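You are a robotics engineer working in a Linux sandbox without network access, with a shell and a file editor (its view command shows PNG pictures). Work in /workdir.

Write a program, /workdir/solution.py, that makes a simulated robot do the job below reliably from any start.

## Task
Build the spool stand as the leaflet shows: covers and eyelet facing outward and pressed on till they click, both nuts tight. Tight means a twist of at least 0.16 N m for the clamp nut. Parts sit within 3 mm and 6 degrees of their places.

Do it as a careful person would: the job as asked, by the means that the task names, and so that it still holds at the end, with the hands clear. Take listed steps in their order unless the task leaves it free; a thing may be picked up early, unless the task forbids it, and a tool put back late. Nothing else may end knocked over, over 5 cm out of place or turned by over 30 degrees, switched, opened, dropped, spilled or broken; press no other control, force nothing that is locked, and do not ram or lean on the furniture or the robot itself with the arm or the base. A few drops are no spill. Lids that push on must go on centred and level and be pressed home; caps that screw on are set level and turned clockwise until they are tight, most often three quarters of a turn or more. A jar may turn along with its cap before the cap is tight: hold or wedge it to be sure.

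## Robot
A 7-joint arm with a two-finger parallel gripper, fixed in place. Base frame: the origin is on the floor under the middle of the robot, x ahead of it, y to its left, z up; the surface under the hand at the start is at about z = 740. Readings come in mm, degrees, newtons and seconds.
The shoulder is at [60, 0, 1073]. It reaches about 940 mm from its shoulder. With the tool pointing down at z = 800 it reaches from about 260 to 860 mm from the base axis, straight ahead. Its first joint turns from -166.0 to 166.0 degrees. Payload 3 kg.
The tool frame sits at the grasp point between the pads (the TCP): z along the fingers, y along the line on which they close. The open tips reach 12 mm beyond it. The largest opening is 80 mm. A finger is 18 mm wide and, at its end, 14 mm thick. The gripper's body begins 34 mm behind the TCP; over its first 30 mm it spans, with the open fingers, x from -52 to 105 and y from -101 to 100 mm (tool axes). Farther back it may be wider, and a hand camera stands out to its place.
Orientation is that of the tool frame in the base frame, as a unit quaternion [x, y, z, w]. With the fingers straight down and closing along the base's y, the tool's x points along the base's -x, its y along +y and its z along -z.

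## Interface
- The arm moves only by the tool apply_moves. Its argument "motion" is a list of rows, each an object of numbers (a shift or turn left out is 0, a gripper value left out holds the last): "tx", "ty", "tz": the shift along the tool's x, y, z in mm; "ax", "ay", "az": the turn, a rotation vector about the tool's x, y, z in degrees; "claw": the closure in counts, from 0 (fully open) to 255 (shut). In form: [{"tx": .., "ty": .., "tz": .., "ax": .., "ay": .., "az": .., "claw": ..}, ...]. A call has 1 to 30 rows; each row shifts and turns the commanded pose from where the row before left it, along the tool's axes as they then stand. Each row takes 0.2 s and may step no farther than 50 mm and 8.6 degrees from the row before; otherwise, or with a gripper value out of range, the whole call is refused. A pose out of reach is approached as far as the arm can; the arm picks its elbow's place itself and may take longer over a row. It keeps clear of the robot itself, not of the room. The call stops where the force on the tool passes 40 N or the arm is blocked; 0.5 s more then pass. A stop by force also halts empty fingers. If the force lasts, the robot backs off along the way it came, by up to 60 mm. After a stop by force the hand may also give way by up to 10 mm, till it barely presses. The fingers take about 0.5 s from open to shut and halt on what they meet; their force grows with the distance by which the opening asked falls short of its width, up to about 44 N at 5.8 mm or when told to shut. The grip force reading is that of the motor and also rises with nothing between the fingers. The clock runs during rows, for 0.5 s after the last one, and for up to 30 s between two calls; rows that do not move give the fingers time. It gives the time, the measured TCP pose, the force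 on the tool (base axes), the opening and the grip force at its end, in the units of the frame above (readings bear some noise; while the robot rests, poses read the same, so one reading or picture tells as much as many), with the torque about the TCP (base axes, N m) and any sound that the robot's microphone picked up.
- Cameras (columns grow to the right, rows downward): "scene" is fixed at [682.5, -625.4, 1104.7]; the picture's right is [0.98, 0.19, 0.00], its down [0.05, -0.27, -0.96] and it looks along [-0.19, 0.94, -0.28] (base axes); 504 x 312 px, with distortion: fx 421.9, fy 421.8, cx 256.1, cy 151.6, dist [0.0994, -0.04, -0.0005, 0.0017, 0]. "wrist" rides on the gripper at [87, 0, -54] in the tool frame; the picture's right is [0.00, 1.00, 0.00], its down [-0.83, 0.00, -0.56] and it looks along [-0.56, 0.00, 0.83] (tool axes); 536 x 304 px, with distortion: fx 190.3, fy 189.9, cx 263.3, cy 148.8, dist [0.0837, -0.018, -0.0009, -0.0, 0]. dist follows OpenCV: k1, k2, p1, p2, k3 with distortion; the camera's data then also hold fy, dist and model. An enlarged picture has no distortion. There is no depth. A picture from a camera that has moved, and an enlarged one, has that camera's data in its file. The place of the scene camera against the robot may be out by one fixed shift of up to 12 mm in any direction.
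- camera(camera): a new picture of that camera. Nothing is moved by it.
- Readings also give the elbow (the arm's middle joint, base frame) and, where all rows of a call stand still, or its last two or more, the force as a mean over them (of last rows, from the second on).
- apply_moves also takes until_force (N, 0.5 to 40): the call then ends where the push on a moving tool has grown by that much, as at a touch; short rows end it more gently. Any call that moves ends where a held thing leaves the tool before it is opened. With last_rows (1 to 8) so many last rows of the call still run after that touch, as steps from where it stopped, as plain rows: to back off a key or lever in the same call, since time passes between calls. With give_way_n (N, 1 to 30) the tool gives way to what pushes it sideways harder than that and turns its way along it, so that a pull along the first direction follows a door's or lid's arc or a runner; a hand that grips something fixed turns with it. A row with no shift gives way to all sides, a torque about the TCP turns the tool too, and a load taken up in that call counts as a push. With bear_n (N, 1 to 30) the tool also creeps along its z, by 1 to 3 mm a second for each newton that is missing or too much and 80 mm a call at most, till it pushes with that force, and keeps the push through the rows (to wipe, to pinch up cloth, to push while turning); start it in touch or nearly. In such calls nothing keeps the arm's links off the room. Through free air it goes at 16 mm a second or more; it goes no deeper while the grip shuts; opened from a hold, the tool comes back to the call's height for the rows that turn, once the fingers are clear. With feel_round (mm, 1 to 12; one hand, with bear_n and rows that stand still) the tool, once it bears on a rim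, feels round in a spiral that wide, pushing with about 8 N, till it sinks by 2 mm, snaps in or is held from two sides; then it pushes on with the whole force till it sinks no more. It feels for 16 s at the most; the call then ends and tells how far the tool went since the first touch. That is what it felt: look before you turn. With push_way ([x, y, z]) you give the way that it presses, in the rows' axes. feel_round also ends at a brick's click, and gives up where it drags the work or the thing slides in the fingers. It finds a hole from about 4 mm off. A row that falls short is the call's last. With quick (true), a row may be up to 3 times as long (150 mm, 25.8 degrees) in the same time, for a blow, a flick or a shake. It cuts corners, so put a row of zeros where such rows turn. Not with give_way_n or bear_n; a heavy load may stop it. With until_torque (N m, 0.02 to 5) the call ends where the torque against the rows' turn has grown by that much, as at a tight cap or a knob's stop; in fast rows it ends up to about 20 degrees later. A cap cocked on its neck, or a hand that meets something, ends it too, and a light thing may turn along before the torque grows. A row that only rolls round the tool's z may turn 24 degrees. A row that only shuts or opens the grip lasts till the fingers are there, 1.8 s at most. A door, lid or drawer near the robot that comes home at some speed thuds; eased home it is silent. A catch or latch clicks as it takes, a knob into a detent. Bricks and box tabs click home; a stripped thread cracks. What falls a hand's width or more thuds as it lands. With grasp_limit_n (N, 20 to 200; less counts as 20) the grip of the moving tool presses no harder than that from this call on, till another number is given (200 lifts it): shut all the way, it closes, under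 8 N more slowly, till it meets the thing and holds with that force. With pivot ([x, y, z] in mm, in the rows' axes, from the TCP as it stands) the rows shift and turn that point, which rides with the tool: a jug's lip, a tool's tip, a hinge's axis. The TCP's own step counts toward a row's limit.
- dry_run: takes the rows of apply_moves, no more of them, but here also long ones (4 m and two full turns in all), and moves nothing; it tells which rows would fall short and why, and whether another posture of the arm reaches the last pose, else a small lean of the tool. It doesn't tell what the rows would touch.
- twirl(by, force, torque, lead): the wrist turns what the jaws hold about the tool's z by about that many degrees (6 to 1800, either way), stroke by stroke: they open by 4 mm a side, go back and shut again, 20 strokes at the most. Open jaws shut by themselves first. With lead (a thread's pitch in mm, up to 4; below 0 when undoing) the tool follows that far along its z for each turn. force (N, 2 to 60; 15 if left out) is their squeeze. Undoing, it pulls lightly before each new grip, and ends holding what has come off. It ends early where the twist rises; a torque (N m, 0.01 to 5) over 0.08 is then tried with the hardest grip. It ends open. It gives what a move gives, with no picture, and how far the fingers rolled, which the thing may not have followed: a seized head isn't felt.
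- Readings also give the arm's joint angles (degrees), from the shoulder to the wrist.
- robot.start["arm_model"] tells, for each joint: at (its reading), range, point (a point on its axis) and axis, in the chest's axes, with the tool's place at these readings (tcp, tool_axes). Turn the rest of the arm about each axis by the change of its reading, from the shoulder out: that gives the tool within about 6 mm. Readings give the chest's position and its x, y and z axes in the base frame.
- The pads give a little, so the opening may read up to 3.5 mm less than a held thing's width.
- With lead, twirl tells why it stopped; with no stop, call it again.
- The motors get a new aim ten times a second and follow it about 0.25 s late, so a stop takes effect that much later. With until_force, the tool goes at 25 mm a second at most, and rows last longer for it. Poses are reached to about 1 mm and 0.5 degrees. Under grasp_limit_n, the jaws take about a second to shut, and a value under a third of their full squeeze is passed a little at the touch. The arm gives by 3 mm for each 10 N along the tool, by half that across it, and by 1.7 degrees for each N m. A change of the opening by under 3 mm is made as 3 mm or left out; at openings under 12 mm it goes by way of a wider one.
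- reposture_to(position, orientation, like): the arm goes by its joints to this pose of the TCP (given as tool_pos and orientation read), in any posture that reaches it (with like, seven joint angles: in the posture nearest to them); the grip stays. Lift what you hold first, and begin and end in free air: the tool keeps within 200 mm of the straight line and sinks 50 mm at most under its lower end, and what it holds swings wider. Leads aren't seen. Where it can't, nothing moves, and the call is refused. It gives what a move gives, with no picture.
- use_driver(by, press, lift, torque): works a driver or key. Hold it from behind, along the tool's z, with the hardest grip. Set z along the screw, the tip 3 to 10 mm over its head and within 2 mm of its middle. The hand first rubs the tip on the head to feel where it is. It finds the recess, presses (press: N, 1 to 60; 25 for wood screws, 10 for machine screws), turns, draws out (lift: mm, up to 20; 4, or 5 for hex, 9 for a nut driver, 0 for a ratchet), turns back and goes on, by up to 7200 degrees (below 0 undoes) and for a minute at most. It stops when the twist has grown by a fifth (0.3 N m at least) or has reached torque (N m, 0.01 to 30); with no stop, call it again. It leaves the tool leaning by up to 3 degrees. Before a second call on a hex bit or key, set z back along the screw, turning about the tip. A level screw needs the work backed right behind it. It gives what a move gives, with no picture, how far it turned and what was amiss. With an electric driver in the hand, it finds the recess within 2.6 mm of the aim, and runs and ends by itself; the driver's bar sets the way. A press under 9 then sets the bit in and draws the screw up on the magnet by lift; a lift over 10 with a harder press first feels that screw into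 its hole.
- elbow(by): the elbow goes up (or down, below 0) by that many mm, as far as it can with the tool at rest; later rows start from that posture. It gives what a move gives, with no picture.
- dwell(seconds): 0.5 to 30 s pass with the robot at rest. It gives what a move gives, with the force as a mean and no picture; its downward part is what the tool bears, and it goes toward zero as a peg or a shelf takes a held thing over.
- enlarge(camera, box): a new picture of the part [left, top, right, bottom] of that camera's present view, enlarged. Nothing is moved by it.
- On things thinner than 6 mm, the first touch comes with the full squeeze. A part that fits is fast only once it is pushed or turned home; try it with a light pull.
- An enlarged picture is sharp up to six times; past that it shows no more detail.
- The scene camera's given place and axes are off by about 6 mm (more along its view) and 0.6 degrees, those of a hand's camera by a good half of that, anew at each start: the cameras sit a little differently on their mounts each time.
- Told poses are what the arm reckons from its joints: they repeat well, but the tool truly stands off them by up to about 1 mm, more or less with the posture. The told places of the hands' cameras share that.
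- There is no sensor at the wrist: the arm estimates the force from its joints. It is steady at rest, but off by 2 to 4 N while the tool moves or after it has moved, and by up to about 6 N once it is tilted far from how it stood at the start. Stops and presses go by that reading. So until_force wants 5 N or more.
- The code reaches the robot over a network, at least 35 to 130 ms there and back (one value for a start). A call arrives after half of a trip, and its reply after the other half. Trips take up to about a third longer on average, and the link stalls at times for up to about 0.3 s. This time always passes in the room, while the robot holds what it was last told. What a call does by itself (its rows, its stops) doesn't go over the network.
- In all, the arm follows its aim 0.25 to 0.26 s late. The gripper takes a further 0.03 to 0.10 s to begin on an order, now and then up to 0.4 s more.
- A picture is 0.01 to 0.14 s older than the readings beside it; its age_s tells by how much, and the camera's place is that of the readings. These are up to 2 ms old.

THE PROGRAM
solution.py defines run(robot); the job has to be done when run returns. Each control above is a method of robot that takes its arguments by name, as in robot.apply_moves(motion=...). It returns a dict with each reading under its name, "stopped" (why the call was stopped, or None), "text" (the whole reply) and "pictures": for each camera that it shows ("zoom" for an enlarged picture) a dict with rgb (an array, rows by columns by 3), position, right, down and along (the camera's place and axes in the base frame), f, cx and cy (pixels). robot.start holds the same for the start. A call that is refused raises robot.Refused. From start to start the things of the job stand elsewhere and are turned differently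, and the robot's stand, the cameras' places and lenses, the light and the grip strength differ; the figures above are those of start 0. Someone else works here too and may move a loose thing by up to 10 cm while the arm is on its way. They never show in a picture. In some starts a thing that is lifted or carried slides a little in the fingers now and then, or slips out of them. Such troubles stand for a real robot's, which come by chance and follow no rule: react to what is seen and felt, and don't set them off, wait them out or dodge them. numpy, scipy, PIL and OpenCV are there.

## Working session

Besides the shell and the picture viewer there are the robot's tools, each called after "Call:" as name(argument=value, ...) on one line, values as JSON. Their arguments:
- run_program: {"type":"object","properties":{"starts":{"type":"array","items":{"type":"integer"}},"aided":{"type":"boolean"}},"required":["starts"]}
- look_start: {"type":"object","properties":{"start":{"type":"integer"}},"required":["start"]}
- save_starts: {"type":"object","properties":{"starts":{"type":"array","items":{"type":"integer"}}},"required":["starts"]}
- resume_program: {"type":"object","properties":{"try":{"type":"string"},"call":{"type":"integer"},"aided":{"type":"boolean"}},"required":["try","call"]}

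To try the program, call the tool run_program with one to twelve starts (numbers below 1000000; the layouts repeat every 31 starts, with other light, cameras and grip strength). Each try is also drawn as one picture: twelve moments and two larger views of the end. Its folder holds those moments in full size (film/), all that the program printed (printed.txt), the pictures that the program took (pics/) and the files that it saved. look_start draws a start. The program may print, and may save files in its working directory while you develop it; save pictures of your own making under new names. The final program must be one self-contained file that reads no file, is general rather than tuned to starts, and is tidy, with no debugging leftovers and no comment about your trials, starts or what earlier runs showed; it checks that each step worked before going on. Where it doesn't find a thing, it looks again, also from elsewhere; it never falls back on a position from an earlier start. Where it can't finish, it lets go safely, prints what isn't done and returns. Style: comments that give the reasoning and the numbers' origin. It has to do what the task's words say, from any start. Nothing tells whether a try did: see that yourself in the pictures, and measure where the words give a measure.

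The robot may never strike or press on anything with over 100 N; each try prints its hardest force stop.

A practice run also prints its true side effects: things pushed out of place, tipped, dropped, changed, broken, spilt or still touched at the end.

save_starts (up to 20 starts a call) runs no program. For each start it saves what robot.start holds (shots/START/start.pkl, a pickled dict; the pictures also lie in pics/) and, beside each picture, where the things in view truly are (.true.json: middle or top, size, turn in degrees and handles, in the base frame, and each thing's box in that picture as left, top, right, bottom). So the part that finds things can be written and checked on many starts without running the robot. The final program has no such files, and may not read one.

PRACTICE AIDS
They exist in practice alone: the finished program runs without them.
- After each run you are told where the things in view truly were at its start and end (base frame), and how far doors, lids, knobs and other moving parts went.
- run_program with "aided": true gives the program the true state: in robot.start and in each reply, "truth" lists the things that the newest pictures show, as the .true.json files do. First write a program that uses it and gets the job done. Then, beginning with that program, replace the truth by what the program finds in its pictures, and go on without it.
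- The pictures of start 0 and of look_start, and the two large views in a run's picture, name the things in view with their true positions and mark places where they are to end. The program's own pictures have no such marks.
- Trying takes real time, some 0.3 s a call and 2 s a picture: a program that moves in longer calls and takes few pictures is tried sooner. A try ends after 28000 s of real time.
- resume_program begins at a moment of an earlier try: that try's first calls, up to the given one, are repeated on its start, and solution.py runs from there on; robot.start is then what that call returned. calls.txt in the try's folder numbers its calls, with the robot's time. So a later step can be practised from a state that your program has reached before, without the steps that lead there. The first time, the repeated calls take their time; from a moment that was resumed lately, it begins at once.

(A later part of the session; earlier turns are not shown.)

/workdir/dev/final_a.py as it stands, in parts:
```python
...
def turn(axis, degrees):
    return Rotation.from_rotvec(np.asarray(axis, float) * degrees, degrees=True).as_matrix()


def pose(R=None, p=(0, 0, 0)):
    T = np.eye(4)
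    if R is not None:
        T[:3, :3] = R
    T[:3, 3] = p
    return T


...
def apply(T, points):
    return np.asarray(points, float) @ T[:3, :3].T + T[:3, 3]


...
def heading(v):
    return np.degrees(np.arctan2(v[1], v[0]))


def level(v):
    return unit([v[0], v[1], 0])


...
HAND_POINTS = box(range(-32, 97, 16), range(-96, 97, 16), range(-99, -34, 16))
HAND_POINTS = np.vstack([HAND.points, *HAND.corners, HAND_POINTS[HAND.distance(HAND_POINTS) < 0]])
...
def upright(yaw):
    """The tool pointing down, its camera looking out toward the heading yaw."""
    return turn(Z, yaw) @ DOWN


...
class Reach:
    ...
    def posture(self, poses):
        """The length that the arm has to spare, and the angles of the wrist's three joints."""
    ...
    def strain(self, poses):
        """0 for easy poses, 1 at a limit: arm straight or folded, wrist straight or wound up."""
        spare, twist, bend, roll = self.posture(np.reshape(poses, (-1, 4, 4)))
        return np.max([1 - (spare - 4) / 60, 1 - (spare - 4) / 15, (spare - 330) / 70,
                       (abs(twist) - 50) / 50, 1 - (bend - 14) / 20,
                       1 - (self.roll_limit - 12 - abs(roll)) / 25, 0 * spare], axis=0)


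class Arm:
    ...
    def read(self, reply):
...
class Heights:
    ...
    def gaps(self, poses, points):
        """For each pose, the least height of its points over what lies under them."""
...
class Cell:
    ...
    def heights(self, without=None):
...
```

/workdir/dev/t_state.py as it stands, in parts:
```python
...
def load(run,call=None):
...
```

```bash
cd /workdir/dev; cat g_plan.py; cat f_kinds.py
```

```text
from d_arm import *  # build:drop
from f_kinds import *  # build:drop
from z_dev import LOG  # build:drop


# ---------------------------------------------------------------- room to move, and regrasps

class Heights:
    """The height of everything on the table, in cells of 2 mm."""

    CORNER = np.array([-200, -800])

    def __init__(self, z=None):
        self.z = np.full((750, 1000), TABLE, np.float32) if z is None else z.copy()

    def cells(self, points):
        index = ((points[..., :2] - self.CORNER) / 2 + 0.5).astype(int)
        return np.clip(index[..., 0], 0, 749), np.clip(index[..., 1], 0, 999)

    def at(self, points):
        return self.z[self.cells(points)]

    def add(self, shape, T):
        for corners in shape.corners:
            corners = apply(T, corners)
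            (i0, i1), (j0, j1) = self.cells(np.array([corners.min(0), corners.max(0)]))
            xy = np.moveaxis(np.mgrid[i0:i1 + 1, j0:j1 + 1], 0, 2) * 2 + self.CORNER
            rim, faces = ConvexHull(corners[:, :2]).equations, ConvexHull(corners).equations
            faces = faces[faces[:, 2] > 0.2]
            top = (-(xy @ faces[:, :2].T + faces[:, 3]) / faces[:, 2]).min(2)
            top = np.where((xy @ rim[:, :2].T + rim[:, 2]).max(2) < 0.8, top, 0)
            patch = self.z[i0:i1 + 1, j0:j1 + 1]
            patch[:] = np.maximum(patch, np.minimum(top, corners[:, 2].max()))

    def widened(self, cells):
        disc = cv2.getStructuringElement(cv2.MORPH_ELLIPSE, (2 * cells + 1,) * 2)
        return Heights(cv2.dilate(self.z, disc))

    def gaps(self, poses, points):
        """For each pose, the least height of its points over what lies under them."""
        least = [np.zeros(0)]
        for i in range(0, len(poses), 200):
            some = poses[i:i + 200]
            placed = points @ some[:, :3, :3].transpose(0, 2, 1) + some[:, None, :3, 3]
            least.append((placed[..., 2] - self.at(placed)).min(1))
        return np.concatenate(least)


def stand_off(tool):
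    """Where the tool waits over a grasp: far enough back to look and to turn."""
    return shifted(tool, -18 * tool[..., :3, 2] + 27 * Z)


class Planner:
    """Finds the cheapest chain of picks and set-downs that ends with a part built in.

    The hand is too bulky to turn a part through a right angle at one lean, so such a part is
    picked up leaning one way, stood up leaning the other way, and taken anew from above.
    """

    def __init__(self, reach, heights, rests, boards):
        self.reach, self.heights, self.boards = reach, heights, boards
        cluttered = Heights(np.maximum(heights.z, rests.z))
        # The tips may come within 2 mm of things, the hand's body within 6 mm. When a part is
        # taken from its rest, they have to reach in where that rest may be.
        self.near, self.near_rests, self.wide = heights.widened(1), cluttered.widened(1), cluttered.widened(3)
        self.spots = {}

    def hand_cost(self, tools, slack=0.0):
        """Grows as the hand's body comes near things and the arm near its limits.

        It is dear to pass under 3 mm over anything, and out of the question under 1 mm less slack.
        """
        strain = np.maximum(self.reach.strain(tools), self.reach.strain(
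            np.array([stand_off(T) for T in tools]).reshape(-1, 4, 4)))
        gap = np.where(strain < 1.2 + 0.03 * slack, 99.0, -99)
        if len(tools):
            lowest = np.argsort(HAND_POINTS @ tools[0, 2, :3])
            for some in np.split(HAND_POINTS[lowest], [30]):
                ok = gap > 1 - slack
                gap[ok] = np.minimum(gap[ok], self.wide.gaps(tools[ok], some))
        cost = (3 * strain ** 2 + 60 * np.maximum(strain - 1, 0)
                + 3 * np.exp(1 - np.maximum(gap, 0) / 3) + 5 * np.maximum(3 - gap, 0))
        return np.where(gap > 1 - slack, cost, np.inf)

    def cost(self, poses, grasp, slack=0.0, risk=None):
        """The same for a grasp on a part at each of the poses, the fingers included.

        risk: what it costs to reach in where a rest may be, if that is allowed at all.
        """
        tools = poses @ grasp.tool
        cost = np.where(tools[:, 2, 2] < -0.42, grasp.weakness + 0.5 * (1 + tools[:, 2, 2]), np.inf)
        ok = np.isfinite(cost)
        cost[ok] += self.hand_cost(tools[ok], slack)
        ok = np.isfinite(cost)
        tips = fingers(round(grasp.opening)).points
        gap = self.near_rests.gaps(tools[ok], tips)
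        if risk is not None:
            cost[ok] += risk * (gap < 0)
            gap = self.near.gaps(tools[ok], tips)
        cost[ok] += np.where(gap > -0.3 - 0.4 * slack,
                             np.exp(0.7 - np.maximum(gap, -1)) + 10 * np.maximum(0.7 - gap, 0), np.inf)
        return cost

    def placements(self, kind, up):
        """Poses on free parts of the boards with the part's direction up on top, and their costs.

        Most lie near an edge, where the camera or the box behind it can hang below the board.
        """
        if (key := (kind, *up)) not in self.spots:
            rng = np.random.default_rng(0)
            places = rng.uniform(-1, 1, (9000, 2)) * (130, 150)
            for i, half in enumerate((130, 150)):
                places[i::3, i] = np.sign(places[i::3, i]) * (half - rng.uniform(8, 40, 3000))
            rests = np.array([kind.resting(up, a, BOARD_THICK * Z) for a in range(0, 360, 10)])
            poses = rests[rng.integers(0, len(rests), len(places))]
            poses[:, :2, 3] += places
            # The part may overhang, if the middle 60 % of its feet and 8 mm round them don't.
            rest = kind.resting(up, 0, np.zeros(3))
            points = apply(rest, np.vstack([kind.shape.hull, kind.shape.points[::4]]))
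            feet = 0.6 * points[points[:, 2] < (1 if np.max(kind.ups @ up) > 0.999 else np.inf)]
            feet = apply(inverse(rest), box(*np.sort(feet, axis=0)[[0, -1], :2].T, (0,)))
            outermost = abs(feet @ poses[:, :2, :3].transpose(0, 2, 1) + poses[:, None, :2, 3]).max(1)
            poses = np.vstack([board @ poses[(outermost < (122, 142)).all(1)] for board in self.boards])
            shadow = apply(inverse(rest), np.vstack([points[::4] * (0.5, 0.5, 0), points * (1, 1, 0)]))
            for some in np.split(shadow, [12]):
                poses = poses[self.wide.gaps(poses, some) > -1]
            far = np.linalg.norm(poses[:, :2, 3] - self.reach.shoulder[:2], axis=1)
            keep = np.argsort(abs(far - 560) + rng.uniform(0, 400, len(far)))[:1500]
            self.spots[key] = poses[keep], 1 + (abs(far[keep] - 560) / 250) ** 2
        return self.spots[key]

    @staticmethod
    def detour(poses, T):
        """What it costs to carry a part to the other board: that way is long, and leads over the stand."""
        return 0.035 * np.maximum(np.linalg.norm(poses[:, :3, 3] - T[:3, 3], axis=1) - 220, 0)

    def plan(self, kind, T, goals, shunned=(), held=None):
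        """The pose to take the part in, the grasp, and where to set it down.

        With no place to set it down, it is to be built in. goals: the poses that count as that.
        shunned: grasps that have failed. held: the grasp, if the part is in the hand already.
        """
        grasps, twins = kind.grasps + [held] * bool(held), np.array(kind.twins(T))
        if held:
            picks = np.array([[0 if g is held else np.inf] for g in grasps])
        else:
            raised = apply(T, kind.shape.hull)[:, 2].min() - TABLE - BOARD_THICK
            risk = 0 if 0 < kind.rest < 2 * raised else 4
            picks = np.array([self.cost(twins, g, risk=risk) + 3 * shunned.count(g) for g in grasps])
        first = picks.min(1)
        # With the camera on the inner side, the part hides the place that it goes to.
        togo = np.array([self.hand_cost(goals @ g.tool).min() + 1.0 * (g.tool[2, 0] < -0.5)
                         if g.final else np.inf for g in grasps])
        if np.isinf(togo).all():
            raise Setback(f"no room for the hand at the {kind.name}'s seat")
        onward, best, tables = [None] * len(grasps), (np.inf,), {}
        for depth in range(4):
            i = (first + togo).argmin()
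            if first[i] + togo[i] + 2 * depth < best[0]:
                best = (first[i] + togo[i] + 2 * depth, twins[picks[i].argmin()], grasps[i], onward[i])
            if best[0] < 5 + 6 * depth or depth == 3 or np.isinf(first).all():
                break
            before = togo.copy()
            for k, up in enumerate(kind.ups):
                suits = [j for j, g in enumerate(grasps) if -g.tool[:3, 2] @ up > 0.42]
                leads_on = [j for j in suits if np.isfinite(before[j])]
                if not leads_on or k > 1 and T[2, :3] @ up < 0.5:
                    continue
                poses, value = self.placements(kind, up)
                for j in suits:
                    if (k, j) not in tables:
                        tables[k, j] = self.cost(poses, grasps[j])
                value = value + np.min([tables[k, j] + before[j] for j in leads_on], axis=0)
                value += self.detour(poses, T)
                for j in suits:
                    total = tables[k, j] + value
                    if len(total) and total.min() < togo[j]:
                        togo[j], onward[j] = total.min(), poses[total.argmin()]
        LOG(' cost', round(best[0], 1))  # build:dev
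        if len(best) > 1:
            return best[1:]
        if held:
            return T, held, self.any_spot(kind, held, T)
        # No chain is seen to the end, so any pick will do that gets the part into the open.
        proper = [(twins[picks[i].argmin()], grasps[i]) for i in np.argsort(first)[:6] if first[i] < np.inf]
        for P, grasp in itertools.chain(proper, self.rescues(kind, T, shunned)):
            with contextlib.suppress(Setback):
                return P, grasp, self.any_spot(kind, grasp, P)
        raise Setback(f"no way to take the {kind.name}")

    def rescues(self, kind, T, shunned):
        """For a part that has fallen awkwardly: any grasps that there is room for, the best first.

        It may turn as the fingers close, so how it is then held isn't known.
        """
        found = list(self.scoops(kind, T))
        for P in kind.twins(T)[::3 if kind.round and abs(T[2, 2]) > 0.7 else 1]:
            for width, gap, tools, weakness in kind.all_holds:
                cost = weakness + self.cost(P @ tools, Grasp(np.eye(4), width, gap), risk=4)
                found += [(cost[i], Grasp(inverse(T) @ P @ tools[i], width, gap))
                          for i in np.argsort(cost)[:30]]
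        found = [(cost + sum(3 * np.exp(-swing(g.tool, grasp.tool) / 30) for g in shunned), grasp)
                 for cost, grasp in found if cost < np.inf]
        LOG(' rescues', len(found), sorted(round(f[0], 1) for f in found)[:3])  # build:dev
        grasps = (g for _, g in sorted(found, key=lambda f: f[0]) if not self.catches_more(T, g))
        for grasp in itertools.islice(grasps, 6):
            grasp.known = False
            yield T, grasp

    def catches_more(self, T, grasp):
        """Whether something else, such as a post of the base, would be between the fingers."""
        between = box((-PAD, 0, PAD), np.linspace(-0.5, 0.5, 15) * grasp.width, (TIP - 3,))
        return self.heights.gaps((T @ grasp.tool)[None], between)[0] < -3

    def scoops(self, kind, T):
        """Grasps on whatever of a part the fingers get round, with their costs."""
        points, middle = apply(T, kind.shape.points), apply(T, kind.shape.middle)
        for yaw, lean, aside, rise in itertools.product(
                range(0, 360, 12), (0, -25, 25, -50, 50), (0, -4, 4, -7, 7), (1.5, 4)):
            R = upright(yaw) @ turn(Y, lean)
            tool = pose(R, middle - 6 * R[:, 2] + aside * level(R[:, 0]))
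            tool[2, 3] = points[:, 2].min() + rise - (Grip.PAD @ R[2, ::2]).min()
            x, y, z = apply(inverse(tool), points).T
            y = y[(abs(x) < PAD + 2) & (z < TIP + 1)]
            if len(y) > 20 and np.ptp(y) < 70 and z.min() > -31:
                tool = shifted(tool, R[:, 1] * (y.min() + y.max()) / 2)
                grasp = Grasp(inverse(T) @ tool, np.ptp(y), 3, 4 + 0.15 * abs(aside) + 0.4 * rise)
                yield self.cost(T[None], grasp, risk=4)[0], grasp

    def any_spot(self, kind, held, T):
        """The easiest way to set a held part down.

        If need be it ends a few mm short of the board, or as askew as it is at T.
        """
        suited = [up for up in kind.ups if -held.tool[:3, 2] @ up > 0.42]
        for ups, lift in itertools.product(filter(None, (suited, [T[2, :3]])), (0, 2, 4, 7, 11)):
            poses, value = map(np.concatenate, zip(*(self.placements(kind, up) for up in ups)))
            poses[:, 2, 3] += lift
            cost = self.cost(poses, held) + value + self.detour(poses, T)
            if np.isfinite(cost).any():
                return poses[cost.argmin()]
        raise Setback(f"no place to set the {kind.name} down")
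from b_shapes import *  # build:drop


# ---------------------------------------------------------------- parts and ways to hold them

class Grasp:
    """The tool's pose in the part's frame, the width held, and the gap for each finger.

    play: for a grasp with which the part can be built in, how far the pads may be off before
    they are in the way. It is 0 for any other.
    """

    def __init__(self, tool, width, gap, weakness=0.0, play=0.0):
        self.tool, self.width, self.gap = tool, width, gap
        self.weakness, self.play, self.final = weakness, play, play > 0
        self.opening = min(80, round(width + 2 * gap, 1))
        self.intended, self.known = tool, True

    def fits(self, opening):
        """The pads give by up to 3.5 mm."""
        return -4 < opening - self.width < 2

    def slid(self, tool):
        """This grasp as it has turned out."""
        grasp = Grasp(tool, self.width, self.gap, self.weakness, self.play)
        grasp.intended, grasp.known = self.intended, self.known
        grasp.final = (np.linalg.norm((tool - self.intended)[:3, 3]) < self.play
                       and swing(tool, self.intended) < 7)
        return grasp


class Grip:
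    """Two opposite faces of a part, on a raster of half millimetres across the closing line.

    middle: a point midway between them. enough: the mm2 of contact that give a good hold.
    """

    PAD = np.array([(s * x, z) for x, z in PAD_OUTLINE for s in (-1, 1)])

    def __init__(self, shape, axis, middle, width, gap, enough):
        self.shape, self.axis, self.width, self.gap, self.enough = shape, axis, width, gap, enough
        top = Y if axis is Z else Z
        self.plane = np.array([np.cross(axis, top), top])
        self.cells = box(*[np.arange(-90, 91) / 2] * 2, (0,))[:, 1::-1]
        self.points = middle + self.cells @ self.plane

        def solid(at):
            return (shape.distance(self.points + at * axis) < 0).astype(np.float32)

        self.faces = [solid(s * (width / 2 - 0.35)) for s in (-1, 1)]
        self.blocked = np.max([solid(s * (width / 2 + d)) for s in (-1, 1)
                               for d in np.linspace(0.6, gap + FINGER, 6)], axis=0)

    def leaning(self, angle):
        return axes(y=self.axis, z=turn(self.axis, angle) @ -self.plane[1])

    def hold(self, R):
        """For the TCP at each point, the share of a good hold; 0 where the fingers can't get in."""
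        def overlap(raster, outline):
            kernel = np.zeros((141, 141), np.float32)
            corners = outline @ R[:, ::2].T @ self.plane.T
            cv2.fillConvexPoly(kernel, cv2.convexHull((corners * 2 + 70.5).astype(np.int32)), 1)
            return cv2.filter2D(raster.reshape(181, 181), -1, kernel,
                                borderType=cv2.BORDER_CONSTANT).ravel() / 4

        way_in = np.vstack([self.PAD + 1.1 * unit(self.PAD), [(-11, -32), (11, -32)]])
        free = overlap(self.blocked, way_in) < 0.1
        free &= self.points @ R[:, 2] - (self.shape.hull @ R[:, 2]).min() < 31
        return free * np.minimum(*(overlap(face, self.PAD) for face in self.faces)) / self.enough

    def weakness(self, hold):
        return 3 * np.maximum(0, 1 - hold) + 0.8 * (self.gap < 2) + 10 / self.enough

    def best(self, ups):
        """For each lean that suits one of these ways of resting, the grasps with the best hold."""
        for angle in range(0, 360, 3):
            R = self.leaning(angle)
            suited = [up for up in ups if abs(up @ self.axis) < 0.2 and -R[:, 2] @ up > 0.44]
            # Only a grasp that serves for two ways of resting needs a finely chosen lean.
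            if not suited or len(suited) == 1 and angle % 15:
                continue
            hold = self.hold(R)
            tips = np.array([self.points @ up + (self.PAD @ R[:, ::2].T @ up).min()
                             - (self.shape.hull @ up).min() for up in suited])
            astray = np.linalg.norm(self.cells + 6 * self.plane @ R[:, 2], axis=1)
            merit = np.minimum(hold, 1) + 0.015 * tips.sum(0) - 0.001 * astray ** 2
            chosen = {np.where(ok, merit, -99).argmax() for floor in (-2.5, 1.3, 3)
                      if (ok := (hold > 0.45) & (tips.min(0) > floor)).any()}
            for i in sorted(chosen):
                yield Grasp(pose(R, self.points[i]), self.width, self.gap, self.weakness(hold[i]))

    def every(self):
        """The width and gap, tool poses 10 degrees and 2 mm apart that get any hold, and their weakness."""
        tools, weakness = [], []
        for R in map(self.leaning, range(0, 360, 10)):
            hold = self.hold(R)
            some = np.flatnonzero((hold > 0.3) & (self.cells % 2 == 0).all(1))
            tools += [pose(R @ flip, self.points[i]) for flip in (np.eye(3), turn(Z, 180)) for i in some]
            # Far from its middle, the part's weight turns it in the fingers.
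            far = np.linalg.norm(self.points[some] + 6 * R[:, 2] - self.shape.middle, axis=1)
            weakness += 2 * list(self.weakness(hold[some]) + far / 25)
        return self.width, self.gap, np.array(tools), np.array(weakness)


class Kind:
    """What the parts of one kind have in common.

    ups: the directions of the part that can be on top when it rests; the first is the usual one.
    grips: the pairs of faces that it is held by, as Grip takes them.
    finals: (axis, TCP, width, gap, play) of the grasps from above with which it is built in.
    rest: the height of the rest that the boards have for it.
    holes: where both faces have one outline, the rims that only one shows, and the plate's middle.
    askew, spares: further directions that can be on top after a fall, and further grips for then.
    """

    def __init__(self, name, shape, count, ups, grips, finals, built_up=Y, round=False,
                 reversible=False, rest=0.0, holes=None, askew=(), spares=()):
        self.name, self.shape, self.count, self.ups = name, shape, count, unit(ups)
        self.grips, self.finals, self.built_up = grips, finals, built_up
        self.round, self.reversible, self.rest, self.holes = round, reversible, rest, holes
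        self.lies, self.spares = unit([*ups, *askew]), spares

    def resting(self, up, yaw, place):
        """The pose of a part that has its own direction up on top, and its foot at place."""
        R = turn(Z, yaw) @ axes(y=np.cross(up, Z if abs(up[0]) > 0.7 else X), z=up).T
        return pose(R, place - np.r_[(R @ self.shape.middle)[:2], (self.shape.hull @ up).min()])

    def twins(self, T):
        """The poses that can't be told from T. A round part on its side has its y on top."""
        poses = [T]
        if self.round and abs(T[2, 2]) > 0.7:
            poses = [T @ pose(turn(Z, a)) for a in range(0, 360, 15)]
        elif self.round:
            poses = [pose(axes(x=np.cross(Z, T[:3, 2]), z=T[:3, 2]), T[:3, 3])]
        if self.reversible:
            poses += [P @ turned(np.eye(4), turn(Y, 180), self.shape.middle) for P in poses]
        return poses

    def patch_sides(self):
        """Ranges for the short and the long side of the patch that the part makes in a picture."""
        thin, wide, long = np.sort(np.ptp(self.shape.hull, axis=0))
        least = 3 if self.name == "bearing" else 3 + 0.5 * (wide if self.round else thin)
        return (least, 1.3 * wide + 8), (0.6 * long, 1.2 * long + 12)

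    def grasps(self):
        found = [Grasp(pose(axes(y=axis, z=-self.built_up), point), width, gap, play=play)
                 for axis, point, width, gap, play in self.finals]
        found += [grasp for grip in self.grips for grasp in Grip(self.shape, *grip).best(self.ups)]
        return found + [Grasp(g.tool @ pose(turn(Z, 180)), g.width, g.gap, g.weakness, g.play)
                        for g in found]

    def all_holds(self):
        return [Grip(self.shape, *grip).every() for grip in self.grips + list(self.spares)]


# The notch takes one finger with 1.2 mm to spare on each side. Nothing else on a cover can be
# gripped lengthwise, as a quarter turn about its length needs.
NOTCH = (8.6 + 57) / 2, 57 - 8.6, 1.3
KINDS = [
    Kind("rail", RAIL, 2, [Z, Y, (0, 0.13, -1)],
         [(X, (0, 6, 8), 60, 4, 70)]
         + [(X, (s * NOTCH[0], 29, 2.4), *NOTCH[1:], 30) for s in (-1, 1)]
         + [(Y, (x, 12.05, 9), 23.7, 4, 70) for x in (-20, 0, 20)]
         + [(Y, (x, 30.05, 2.4), 35.3, 4, 50) for x in (-48, 48)],
         # A pad right over the notch, which is as wide as it is, would wedge in it.
         [(Z, (x, 27.5, 6.65), 13.3, 3.5, 3) for x in (-6, 6)],
         askew=[(0, 1, 0.9), (0, 1, -0.9)],
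         spares=[(Z, (0, 18, 6.65), 13.3, 3.5, 70)] + [(Z, (x, 30, 2.4), 4.8, 4, 70) for x in (-45, 45)]),
    Kind("bearing", BEARING, 4, [Z, Y], [(X, (0, 0, 3.5), 21.8, 3, 34), (Z, (0, 0, 3.5), 6.5, 4, 60)],
         [(X, (0, 6.5, 7), 21.8, 2.5, 2.5)], round=True, reversible=True, rest=3.5),
    Kind("cover", COVER, 2, [Z, Y, -Z],
         [(X, (s * NOTCH[0], 17, 2.5), *NOTCH[1:], 32) for s in (-1, 1)]
         + [(Y, (x, 17.65, 2.5), 35.3, 4, 60) for x in (-42, 42)],
         [(X, (s * NOTCH[0], 27, 2.5), *NOTCH[1:], 3.5) for s in (-1, 1)],
         rest=8, holes=(COVER_HOLES, 2.5),
         spares=[(Z, (x, 17, thick / 2), thick, 4, 70) for x in (-42, 42) for thick in (5, 7.5)]),
    Kind("bar", BAR, 1, [Z], [(Y, (0, 0, 4), 15.8, 4, 90)], [(Y, (0, 0, 13.4), 15.8, 4, 3)],
         built_up=Z, reversible=True, rest=6, spares=[(Z, (0, 0, 4), 8, 4, 90)]),
    Kind("nut", NUT, 2, [Z, Y, -Z], [(X, (0, 0, 8), 23.5, 4, 45), (Z, (0, 0, 6.5), 13, 4, 40)],
         [(X, (0, 0, 16.4), 23.5, 4, 3)], built_up=Z, round=True),
    Kind("guide", GUIDE, 1, [Z, Y, -Z, (1, 0.03, 0), (-1, 0.03, 0)],
         [(X, (0, 24, 5), 21.8, 4, 80), (X, (0, 45, 5), 23.8, 4, 42), (Y, (0, 28.6, 5), 56.6, 4, 42),
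          (Z, (0, 28, 5), 9.8, 4, 90)],
         [(X, (0, 48, 5), 23.8, 4, 3), (Z, (0, 46, 5), 9.8, 4, 3)], holes=(GUIDE_MOUTH, 5)),
    Kind("eyelet", EYELET, 1, [Z, Y, -Z],
         [(X, (0, 0, 11.5), 15.9, 3.5, 32), (Z, (0, 0, 8.05), 15.5, 4, 40)],
         [(X, (0, 6.3, 16.8), 15.9, 3, 2.5)], round=True, askew=[(0, 1, 0.4)])]
```

```bash
cd /workdir/runs/046_start221; grep -v "seed\|base \[" log.txt | cut -c1-200 | sed -n '1,200p' | awk 'NR>20' | head -90
```

```text
255 #102 spot no longer suits
255 #102 cost 6.0
255 #102 plan rail w 60 tcp [-0.2 15.1 19.6] z [0 -0.59 -0.81] cam 0.81 to ([216 562 748] [0 1 0])
265 #104 inspect 0.9 0.79 0.79 0.0 [([0.4 0 0] [0 -0.1 0]) ([0.4 -0.1 -0.1] [0 -0.1 0])]
265 #104 inspect 0.8 0.79 0.78 0.0 [([0.4 0 0] [0 -0.1 0]) ([0.4 -0.1 -0.1] [0 -0.1 0])]
275 #111 put [0.39 0.08 0.41] [-0.2 -0.1 -0.1] [73.7 53.3 19.3 92.2 -61.3 83.9 -27.6]
280 #114 cost 0.3
280 #114 plan rail w 13.3 tcp [-6 27.5 6.6] z [0 -1 0] cam -0.0 to None
287 #117 toppled? 0.59 0.6 [0 1 0]
287 #117 locate rail 5 0.59 [0.3 0.3 0] [209.1 566.7 771.8] [0 1 0]
296 #124 grip -0.4 36.3 [0.06 -0.25 0.21] [0.2 -0.1 0.2] [0.3 -0.5 0.7] [31.8 47.8 43 112.9 -50.6 40.5 -135.5]
305 #128 inspect 0.9 0.69 0.69 0.6 [([-0.2 0.3 0.1] [-0.5 0.3 -0.1]) ([-0.4 0.4 -0.4] [-0.7 -0.3 -0.1])]
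305 #128 inspect 0.8 0.69 0.7 0.2 [([-0.2 0.3 0.1] [-0.5 0.3 -0.1]) ([-0.4 0.4 0.2] [-0.9 0.3 -0.2])]
305 #129 base 0.69 [-0.45 0.11 0.08] [0.01 0 -0.02] 740.08
312 #135 before [-0.23 0 -15.04] [0.11 -0.23 0.16] [23.8 38.9 11 107.8 -12.9 33.6 -10.7]
321 #141 wiggle 12.2 2.8
324 #142 wiggle 12.3 3.7
328 #143 wiggle 12.5 3.2
344 #153 left -0.06 4.8
355 #160 base 0.79 [-0.27 -0.36 0.01] [0.19 0.22 0.01] 740.09
355 #161 confirm rail 0.74 [-0.3 0.1 0.6] [1.3 0.2 -0.1]
356 #162 STEP 1 rail 973
356 #162 cost 26.5
356 #162 plan rail w 60 tcp [0 2 19] z [0 0.71 -0.71] cam 0.67 to ([735 301 748] [0 0 1])
368 #164 toppled? 0.02 0.13 [0 0 1]
368 #164 locate rail 5 0.02 [-0.5 -5.8 1.1] [896.4 299.1 756.5] [0 0 1]
368 #165 toppled? 0.05 0.18 [0 0 1]
368 #165 locate rail 22 0.05 [16.8 14.4 1.1] [913.6 319.3 756.5] [0 0 1]
379 #172 cost inf
379 #172 rescues 0 []
379 #172 SETBACK Setback('no way to take the rail')
395 #173 STEP 1 rail 1027
396 #180 cost inf
396 #180 rescues 0 []
396 #180 SETBACK Setback('no way to take the rail')
405 #181 STEP 1 rail 1046
407 #188 cost inf
407 #188 rescues 0 []
407 #188 SETBACK Setback('no way to take the rail')
415 #189 STEP 1 rail 1064
416 #196 cost inf
416 #196 rescues 0 []
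416 #196 SETBACK Setback('no way to take the rail')
424 #197 STEP 1 rail 1080
426 #203 gone cover
426 #206 cost inf
426 #206 rescues 0 []
426 #206 SETBACK Setback('no way to take the rail')
438 #207 STEP 1 rail 1103
440 #216 cost inf
440 #216 rescues 0 []
440 #216 SETBACK Setback('no way to take the rail')
453 #217 STEP 1 rail 1130
454 #226 cost inf
454 #226 rescues 0 []
454 #226 SETBACK Setback('no way to take the rail')
468 #227 STEP 1 rail 1154
469 #235 cost inf
469 #235 rescues 0 []
469 #235 SETBACK Setback('no way to take the rail')
480 #236 STEP 1 rail 1174
481 #245 cost inf
481 #245 rescues 0 []
481 #245 SETBACK Setback('no way to take the rail')
494 #246 STEP 1 rail 1199
496 #255 cost inf
496 #255 rescues 0 []
496 #255 SETBACK Setback('no way to take the rail')
496 #255  in fill2 try: fill(seat) ~~~~^^^^^^ File "solution.py" line 2354 in fill self.insert(seat) ~~~~~~~~~~~^^^^^^ File "solution.py" line 2483 in insert part = self.fetch(kind goals) File "soluti
```

```bash
cd /workdir/runs/046_start221; head -12 log.txt | cut -c1-200; grep "seed rail" log.txt | cut -c1-160 | head; python3 - <<'E'
import ast
last=None
for l in open('truth.txt'):
    c,t=l.split(' ',1); t=[x for x in ast.literal_eval(t) if x[0]=='rail' and x[1]>800 or x[0]=='board' and x[1]>600]
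    if t and t!=last: print(c,t); last=t
E
ls film; sed -n 1,12p calls.txt | cut -c1-200
```

```text
8 #6 board [374 561 740] 0.61
8 #6 board [784 184 740] 0.5
8 #6 base 17.865069311252075 [558 380 740] 0.41
8 #6 leaflet [674 581 740]
31 #16 rough [(0.66) (0.66) (0.66) (0.64) (0.73)] [0.3 1.3 -5.7 561.6 381.8]
31 #16 mount [-0.83 -0.02 -6.14] [-0.4 0.27 0.25] base [561.5 381.8 740] -36.3 [(0.65) (0.67) (0.69) (0.63) (0.7)]
31 #16 leaflet [677 587 740]
41 #23 seed rail 0 [446 662] 0.69 ([445.7 663.3 756.5] [0 0 1])
41 #24 seed bearing 0 [358 506] 0.75 ([358.2 506.4 753.7] [0 0 1])
41 #25 seed bearing 0 [396 465] 0.72 ([395.3 465.9 755] [0 0 1])
41 #26 seed cover 0 [387 580] 0.68 ([386.4 580 759.8] [0 0 1])
41 #27 seed cover 0 [493 689] 0.21 ([522.4 714.3 743.7] [0 0 1])
41 #23 seed rail 0 [446 662] 0.69 ([445.7 663.3 756.5] [0 0 1])
105 #41 seed rail 0 [893 298] 0.72 ([896.8 304.9 755.4] [0.09 -0.05 0.99])
379 #172 seed rail 0 [930 327] 0.64 ([944.3 332.7 748.5] [0 0 1])
396 #180 seed rail 0 [930 327] 0.65 ([944 332.6 748.5] [0 0 1])
407 #188 seed rail 0 [930 327] 0.7 ([944.1 332.6 748.5] [0 0 1])
416 #196 seed rail 0 [930 327] 0.66 ([944.2 332.6 748.5] [0 0 1])
426 #204 seed rail 0 [930 327] 0.67 ([944.2 332.7 748.5] [0 0 1])
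440 #214 seed rail 0 [930 327] 0.68 ([943.9 332.7 748.5] [0 0 1])
454 #224 seed rail 0 [930 327] 0.65 ([944 332.8 748.5] [0 0 1])
469 #234 seed rail 0 [930 327] 0.7 ([944.1 332.5 748.5] [0 0 1])
2 [('rail', 897, 301, 756, -101, 7), ('board', 790, 184, 748, -47, 0)]
6 [('rail', 897, 301, 756, -101, 7)]
8 [('rail', 897, 301, 756, -101, 7), ('board', 790, 184, 748, -47, 0)]
18 [('rail', 897, 301, 756, -101, 7)]
36 [('rail', 897, 301, 756, -101, 7), ('board', 790, 184, 748, -47, 0)]
51 [('rail', 897, 301, 756, -101, 7)]
57 [('rail', 897, 301, 756, -101, 7), ('board', 790, 184, 748, -47, 0)]
66 [('rail', 897, 301, 756, -101, 7)]
128 [('rail', 897, 301, 756, -101, 7), ('board', 790, 184, 748, -47, 0)]
164 [('rail', 943, 329, 749, -97, 0), ('board', 790, 184, 748, -47, 0)]
00_0s.png
01_25s.png
02_65s.png
03_83s.png
04_120s.png
05_150s.png
06_204s.png
07_240s.png
08_287s.png
09_341s.png
10_438s.png
11_504s.png
1 2.6 s apply_moves
2 2.7 s enlarge
3 5.5 s apply_moves
4 5.6 s enlarge
5 8.4 s apply_moves
6 8.5 s enlarge
7 17.9 s apply_moves
8 18.0 s enlarge
9 21.5 s apply_moves
10 21.5 s enlarge
11 25.0 s apply_moves
12 25.1 s enlarge
```

View /workdir/runs/046_start221/film.png

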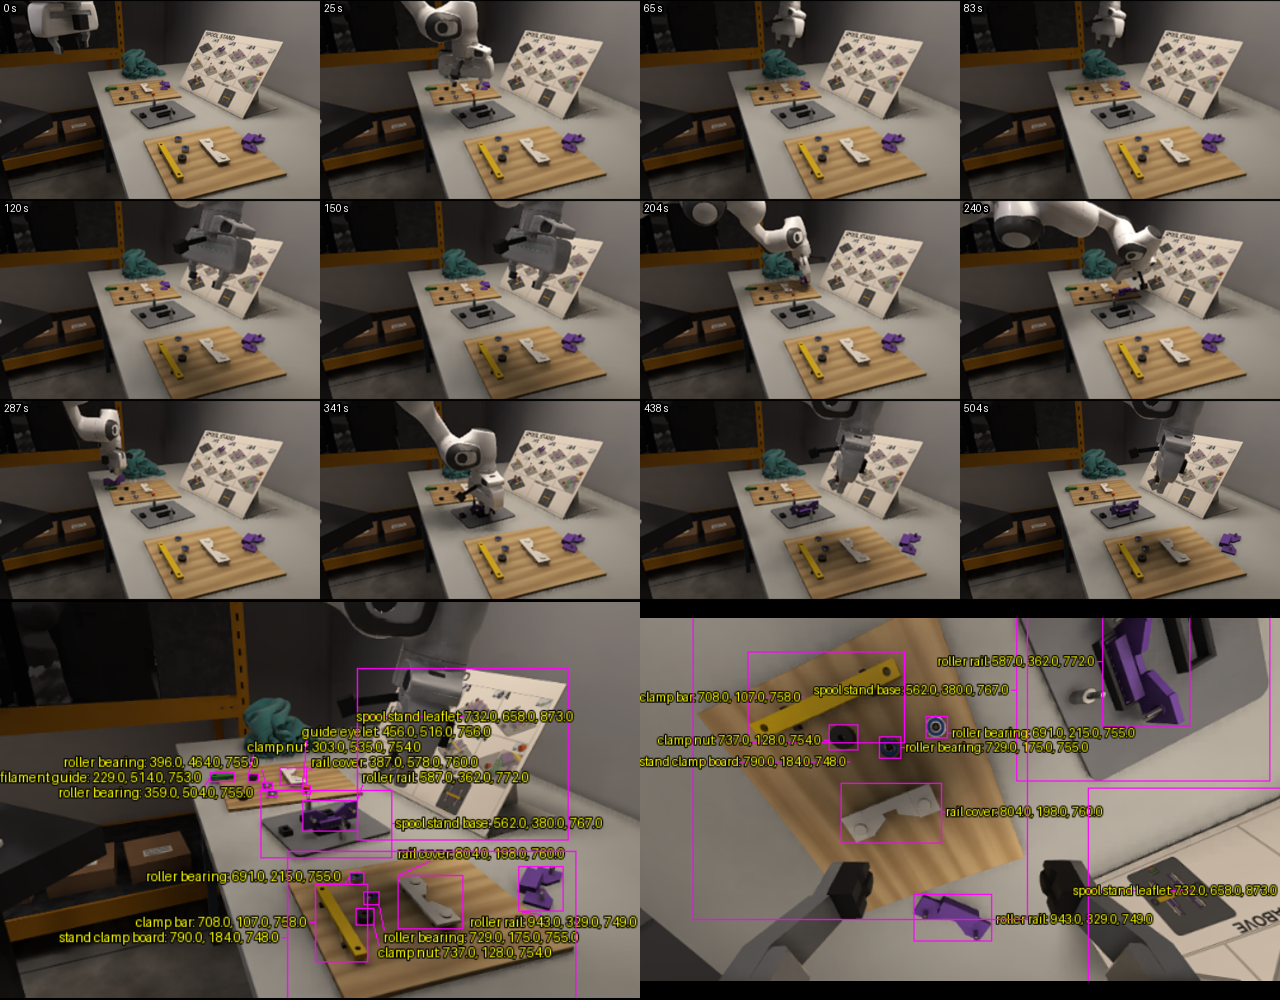

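```bash
cd /workdir/dev; cat d_arm.py | sed -n 1,135p; cat t_state.py; ls /workdir/runs/046_start221/*.bin
```

```text
from b_shapes import *  # build:drop


# ---------------------------------------------------------------- the arm

DOWN = np.diag([-1.0, 1, -1])


class Setback(Exception):
    """A move didn't go as planned; the step looks again and begins anew."""


def upright(yaw):
    """The tool pointing down, its camera looking out toward the heading yaw."""
    return turn(Z, yaw) @ DOWN


def lean_and_yaw(R):
    """Splits an orientation into a lean from the vertical (rotation vector) and a yaw."""
    axis = np.cross(-Z, R[:, 2])
    lean = axis * angle_between(-Z, R[:, 2]) / max(np.linalg.norm(axis), 1e-9)
    return lean, heading(-(turn(lean, -1) @ R)[:, 0])


def signed_angle(a, b, about):
    return np.degrees(np.arctan2((np.cross(a, b) * about).sum(-1), (a * b).sum(-1)))


class Reach:
    """How the arm stands, elbow up, at many tool poses at once; sizes from its told model."""

    def __init__(self, start):
        model = start["arm_model"]
        chest = pose(np.array(start["chest axes"]).T, start["chest position"])
        points, hinges = apply(chest, model["point"]), unit(model["axis"]) @ chest[:3, :3].T
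        tool = chest @ pose(np.array(model["tool_axes"]).T, model["tcp"])
        self.shoulder, elbow, wrist = points[1], points[3], points[5]
        self.upper, self.fore = (np.linalg.norm(elbow - p) for p in (self.shoulder, wrist))
        self.crank = np.radians(angle_between(wrist - elbow, hinges[4]))
        self.length = (tool[:3, 3] - wrist) @ tool[:3, 2]
        self.offset = np.linalg.norm(np.cross(tool[:3, 3] - wrist, tool[:3, 2]))
        # The last joint's angle is counted from the middle of its range.
        self.roll_middle, self.roll_limit = np.mean(model["range"][6]), np.ptp(model["range"][6]) / 2
        self.roll_zero = (model["at"][6] - self.roll_middle
                          - signed_angle(hinges[5], tool[:3, 1], tool[:3, 2]))

    def posture(self, poses):
        """The length that the arm has to spare, and the angles of the wrist's three joints."""
        z, y = poses[:, :3, 2], poses[:, :3, 1]
        hub = poses[:, :3, 3] - self.length * z - self.shoulder
        forearm = unit(hub * (1, 1, 0))
        for _ in range(6):
            hinge = unit(np.cross(forearm, z) + 1e-9)
            wrist = hub - self.offset * np.cross(z, hinge)
            far, out = np.linalg.norm(wrist, axis=1), unit(wrist * (1, 1, 0))
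            corner = (far ** 2 + self.fore ** 2 - self.upper ** 2) / (2 * far * self.fore)
            slope = np.arcsin(wrist[:, 2] / far) - np.arccos(np.clip(corner, -1, 1)) - self.crank
            forearm = unit(forearm + 2 * (out * np.cos(slope)[:, None] + np.outer(np.sin(slope), Z)))
        return (self.upper + self.fore - far, signed_angle(np.cross(Z, out), hinge, forearm),
                signed_angle(forearm, z, hinge), wrap(self.roll_zero + signed_angle(hinge, y, z)))

    def strain(self, poses):
        """0 for easy poses, 1 at a limit: arm straight or folded, wrist straight or wound up."""
        spare, twist, bend, roll = self.posture(np.reshape(poses, (-1, 4, 4)))
        return np.max([1 - (spare - 4) / 60, 1 - (spare - 4) / 15, (spare - 330) / 70,
                       (abs(twist) - 50) / 50, 1 - (bend - 14) / 20,
                       1 - (self.roll_limit - 12 - abs(roll)) / 25, 0 * spare], axis=0)


class Arm:
    """Moves the tool and keeps its newest readings."""

    def __init__(self, robot):
        self.robot = robot
        self.reach = Reach(robot.start)
        self.clicks = 0
        self.read(robot.start)

    def read(self, reply):
        self.reply = reply
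        self.pose = pose(Rotation.from_quat(reply["orientation"]).as_matrix(), reply["tool_pos"])
        self.force = np.array(reply["ft_force"])
        self.torque = np.array(reply["wrist_torque"])  # build:dev
        self.joints = np.array(reply["joint angles"])
        self.opening = reply["opening"]
        self.clicks += any(word in str(reply.get("heard")) for word in ("snap", "click"))
        NOTE(reply)  # build:dev
        return not reply["stopped"]

    @property
    def place(self):
        return self.pose[:3, 3]

    def send(self, rows, **options):
        for i in range(0, len(rows), 30):
            if not self.read(self.robot.apply_moves(motion=rows[i:i + 30], **options)):
                return False
        return True

    def follow(self, poses, step=45.0, opening=None, still=0, **options):
        """Goes through the poses in straight legs; False where the move was stopped.

        The rows are steps from the measured pose, so they also make up for its last error.
        """
        rows, here = [], self.pose
        for goal in poses:
            shift = goal[:3, 3] - here[:3, 3]
            spin = rotation_vector(here[:3, :3].T @ goal[:3, :3])
            n = max(1, int(np.ceil(max(np.linalg.norm(shift) / step, np.linalg.norm(spin) / 8.3))))
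            for k in range(n):
                local = (here[:3, :3] @ turn(spin, k / n)).T @ shift
                rows.append(dict(zip(("tx", "ty", "tz", "ax", "ay", "az"),
                                     map(float, np.r_[local, spin] / n))))
            here = goal
        if opening is not None:
            rows[0]["claw"] = self.counts(opening)
        return self.send(rows + [{"tz": 0}] * still, **options)

    def nudge(self, by, **options):
        """Shifts the commanded pose, whatever the tool lags behind it."""
        return self.follow([shifted(self.pose, by)], **options)

    def settle(self, goal, within=0.3):
        """Works off the up to 1 mm by which the joints' friction leaves the tool short.

        Full corrections only swing it from side to side, so each is a part of the error.
        """
        for share in (0.8, 0.6, 0.6, 0.5, 0.5, 0.5):
            shift = goal[:3, 3] - self.place
            spin = rotation_vector(goal[:3, :3] @ self.pose[:3, :3].T)
            if np.linalg.norm(shift) < within and np.linalg.norm(spin) < within:
                break
            self.follow([pose(turn(spin, share) @ self.pose[:3, :3], self.place + share * shift)])

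    @staticmethod
import sys,pickle,zlib,types,glob,time
import numpy as np
sys.path.insert(0,'/workdir/dev')
import z_dev
from j_job import *
import d_arm,e_find,h_cell,i_hand,j_job
np.set_printoptions(suppress=True,linewidth=200,precision=2)
class R:
    class Refused(Exception): pass
def load(run,call=None):
    if call is None: call=max(int(f.split('_')[-1][:-4]) for f in glob.glob(f'/workdir/runs/{run}/state_*.bin'))
    S=pickle.loads(zlib.decompress(open(f'/workdir/runs/{run}/state_{call}.bin','rb').read()))
    r=R(); r.start=S['start']; c=Builder(r); KIND={k.name:k for k in KINDS}
    for n in 'mount grey boards base leaflet camera lens frame'.split(): setattr(c,n,S[n])
    c.fixed=Heights(S['fixed'].astype(np.float32)); c.rests=Heights(S['rests'].astype(np.float32))
    for n,T,seat in S['parts']:
        c.parts.append(Part(KIND[n],T)); c.parts[-1].seat=seat
    for s,(i,done) in zip(c.seats,S['seats']): s.part,s.done=None if i is None else c.parts[i],done
    return c
def drawmap(c,out='/workdir/pics/a.png',extra=None):
    h=np.maximum(c.heights().z,c.rests.z)
    im=cv2.applyColorMap(np.clip((h-740)*4,0,255).astype(np.uint8),cv2.COLORMAP_TURBO)
    im=im[100:620,350:900][::-1,::-1]
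    cv2.imwrite(out,cv2.resize(im,None,fx=1.6,fy=1.6,interpolation=cv2.INTER_NEAREST))
import json,functools
from PIL import Image
@functools.lru_cache(None)
def shots(run):
    calls=[int(l.split()[0]) for l in open(f'/workdir/runs/{run}/calls.txt') if 'enlarge' in l]
    fs=sorted(glob.glob(f'/workdir/runs/{run}/pics/*_zoom.png'),key=lambda f:int(f.split('/')[-1].split('_')[0]))
    return dict(zip(calls,fs))
def shot(run,call,c,opening=80):
    f=shots(run)[call]; d=json.load(open(f[:-3]+'json')); d['rgb']=np.array(Image.open(f).convert('RGB'))
    v=View(d,c.mount); v.tool=v.told@inverse(c.camera); v.add_screen(fingers(opening),v.tool,1.2); v.call=call
    return v
def mosaic(ims,cols=3,w=600,out='/tmp/m.png'):
    h=round(w*ims[0].shape[0]/ims[0].shape[1]); ims=[cv2.resize(i,(w,h),interpolation=cv2.INTER_AREA) for i in ims]
    while len(ims)%cols: ims.append(ims[0]*0)
    cv2.imwrite(out,np.vstack([np.hstack(ims[i:i+cols]) for i in range(0,len(ims),cols)])[...,::-1])
/workdir/runs/046_start221/state_162.bin
/workdir/runs/046_start221/state_173.bin
/workdir/runs/046_start221/state_181.bin
/workdir/runs/046_start221/state_189.bin
/workdir/runs/046_start221/state_197.bin
/workdir/runs/046_start221/state_207.bin
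/workdir/runs/046_start221/state_217.bin
/workdir/runs/046_start221/state_227.bin
/workdir/runs/046_start221/state_236.bin
/workdir/runs/046_start221/state_246.bin
/workdir/runs/046_start221/state_64.bin
```

```bash
cd /workdir/dev; cat > t39.py <<'E'
from t_state import *
c=load('046_start221',173)
r=c.arm.reach; print(r.shoulder,r.upper,r.fore,r.length,r.offset)
p=[p for p in c.parts if p.kind.name=='rail' and p.seat is None][0]
print(p.pose, np.linalg.norm(p.middle-r.shoulder))
pts=apply(p.pose,p.shape.hull); print(np.linalg.norm(pts-r.shoulder,axis=1).min())
az=heading(p.middle-r.shoulder)
for spin in (0,180,90):
  for lean in (0,20,40,50,60,65,70):
    R=turn(turn(Z,az)@Y,-lean)@upright(az+spin)
    T=pose(R,p.middle-5*level(p.middle-r.shoulder)+3*Z)
    sp=r.posture(T[None]); print(spin,lean,T[:3,2].round(2),np.round(sp,0).ravel(),r.strain(T).round(2),c.heights(p).gaps(T[None],HAND_POINTS).round())
E
python3 t39.py
python3 - <<'E'
import glob,ast,numpy as np
# how far were things moved by others, and to where
for d in sorted(glob.glob('/workdir/runs/04[3-6]_*')):
    try: L=open(d+'/log.txt').read().splitlines()
    except: continue
    print(d[-12:], [l[:70] for l in L if 'locate' in l and ' 22 ' in l and float(l.split()[5])<0.5][:2])
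E
```

```text
[  60.     0.2 1073.1] 326.62193741388523 392.8389491891047 206.9447000000001 87.96478686567937
043_start125 []
043_start128 []
043_start130 ['1999 #1200 locate guide 22 0.37 [9.1 -34.2 23.1] [351.9 485.6 776.2] [']
043_start131 []
043_start132 ['274 #163 locate rail 22 0.03 [-8 -4.7 2.6] [384.2 640.2 756.5] [0 0 1]']
043_start133 ['181 #85 locate rail 22 0.04 [-0.1 19.1 0] [907.4 185.7 756.5] [0 0 1]', '355 #189 locate rail 22 0.47 [2.2 -2.2 2.2] [392.3 502.9 764.9] [-0.15']
043_start134 ['1121 #791 locate nut 22 0.01 [20.2 24.6 0] [295 476.6 754.5] [0 0 1]']
043_start135 []
043_start137 ['129 #53 locate rail 22 0.08 [-21.8 11.9 0] [839.5 241.4 756.5] [0 0 1]']
043_start138 []
043_start139 []
/043_start93 []
044_start155 ['112 #53 locate rail 22 0.01 [10.9 11.4 2.6] [845.4 227.9 756.5] [0 0 1']
044_start156 ['2936 #2294 locate cover 22 0.28 [19.9 3 0] [607.7 522.3 758.1] [0.01 0']
044_start157 ['419 #236 locate rail 22 0.2 [-7.1 12.9 -1.1] [540.4 474.8 756.5] [0 0.', '469 #265 locate rail 22 0.37 [-0.8 -0.7 1] [533.4 449.3 757.5] [0 0.01']
044_start158 []
044_start160 []
044_start163 []
044_start164 ['1290 #843 locate cover 22 0.26 [-21.4 20.2 4.5] [601.1 262.1 759.7] [0', '3816 #2776 locate cover 22 0.37 [18.4 19.5 0] [359.4 338.1 751.7] [0 0']
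044_start167 []
044_start170 ['808 #561 locate rail 22 0.26 [-8.5 -22.1 0] [547.5 360 756.5] [0 0 1]', '976 #669 locate rail 22 0.31 [4.6 10.9 0] [544 373.5 756.5] [0 0.13 -0']
044_start171 []
044_start172 ['1658 #1109 locate bearing 22 0.17 [6.8 -0.3 -8.3] [493.8 298.7 759] [0', '1974 #1375 locate bearing 22 0.17 [13.2 -13.5 0] [102.8 468.2 751] [0 ']
044_start173 []
045_start186 []
045_start187 []
045_start188 []
045_start189 []
045_start190 []
045_start191 []
045_start192 []
045_start193 []
045_start199 []
045_start200 []
045_start203 []
045_start205 []
046_start217 []
046_start218 ['1468 #991 locate bar 22 0.05 [21.3 -6.7 0.2] [542.8 215.7 759.6] [-0.0', '1551 #1061 locate bar 22 0.26 [9.8 -22 -1] [558.5 233.7 758] [0 0 1]']
046_start219 []
046_start220 ['1633 #1083 locate bar 22 0.34 [-16.8 -8.8 4.1] [550.7 331.6 792.4] [-0', '1807 #1231 locate bar 22 0.02 [-4.1 14 35.2] [551.2 396 787.2] [-0.51 ']
046_start221 ['368 #165 locate rail 22 0.05 [16.8 14.4 1.1] [913.6 319.3 756.5] [0 0 ']
046_start222 []
046_start223 ['1793 #1271 locate nut 22 0.41 [-5 -0.3 0] [566.7 442.5 759.7] [0 1 0]']
046_start224 []
046_start225 ['1880 #1315 locate nut 22 0.34 [23.7 -16.3 -0.2] [188.6 304.4 752.1] [0']
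046_start226 []
046_start227 ['1490 #1085 locate bar 22 0.32 [24.2 7.5 0] [576.2 323.7 752] [0 0 1]', '1518 #1116 locate bar 22 0.23 [6.1 -6.6 23.8] [560.5 310.8 775.8] [0.3']
046_start228 ['3683 #2731 locate nut 22 0.31 [-20.5 20.7 -0.2] [-36.3 663.4 752.3] [0', '4012 #3043 locate nut 22 0.3 [-17.7 18 -0.2] [-33.7 660.9 752.3] [0 0.']Traceback (most recent call last):
  File "/workdir/dev/t39.py", line 4, in <module>
    p=[p for p in c.parts if p.kind.name=='rail' and p.seat is None][0]
      ~~~~~~~~~~~~~~~~~~~~~~~~~~~~~~~~~~~~~~~~~~~~~~~~~~~~~~~~~~~~~~^^^
IndexError: list index out of range
```

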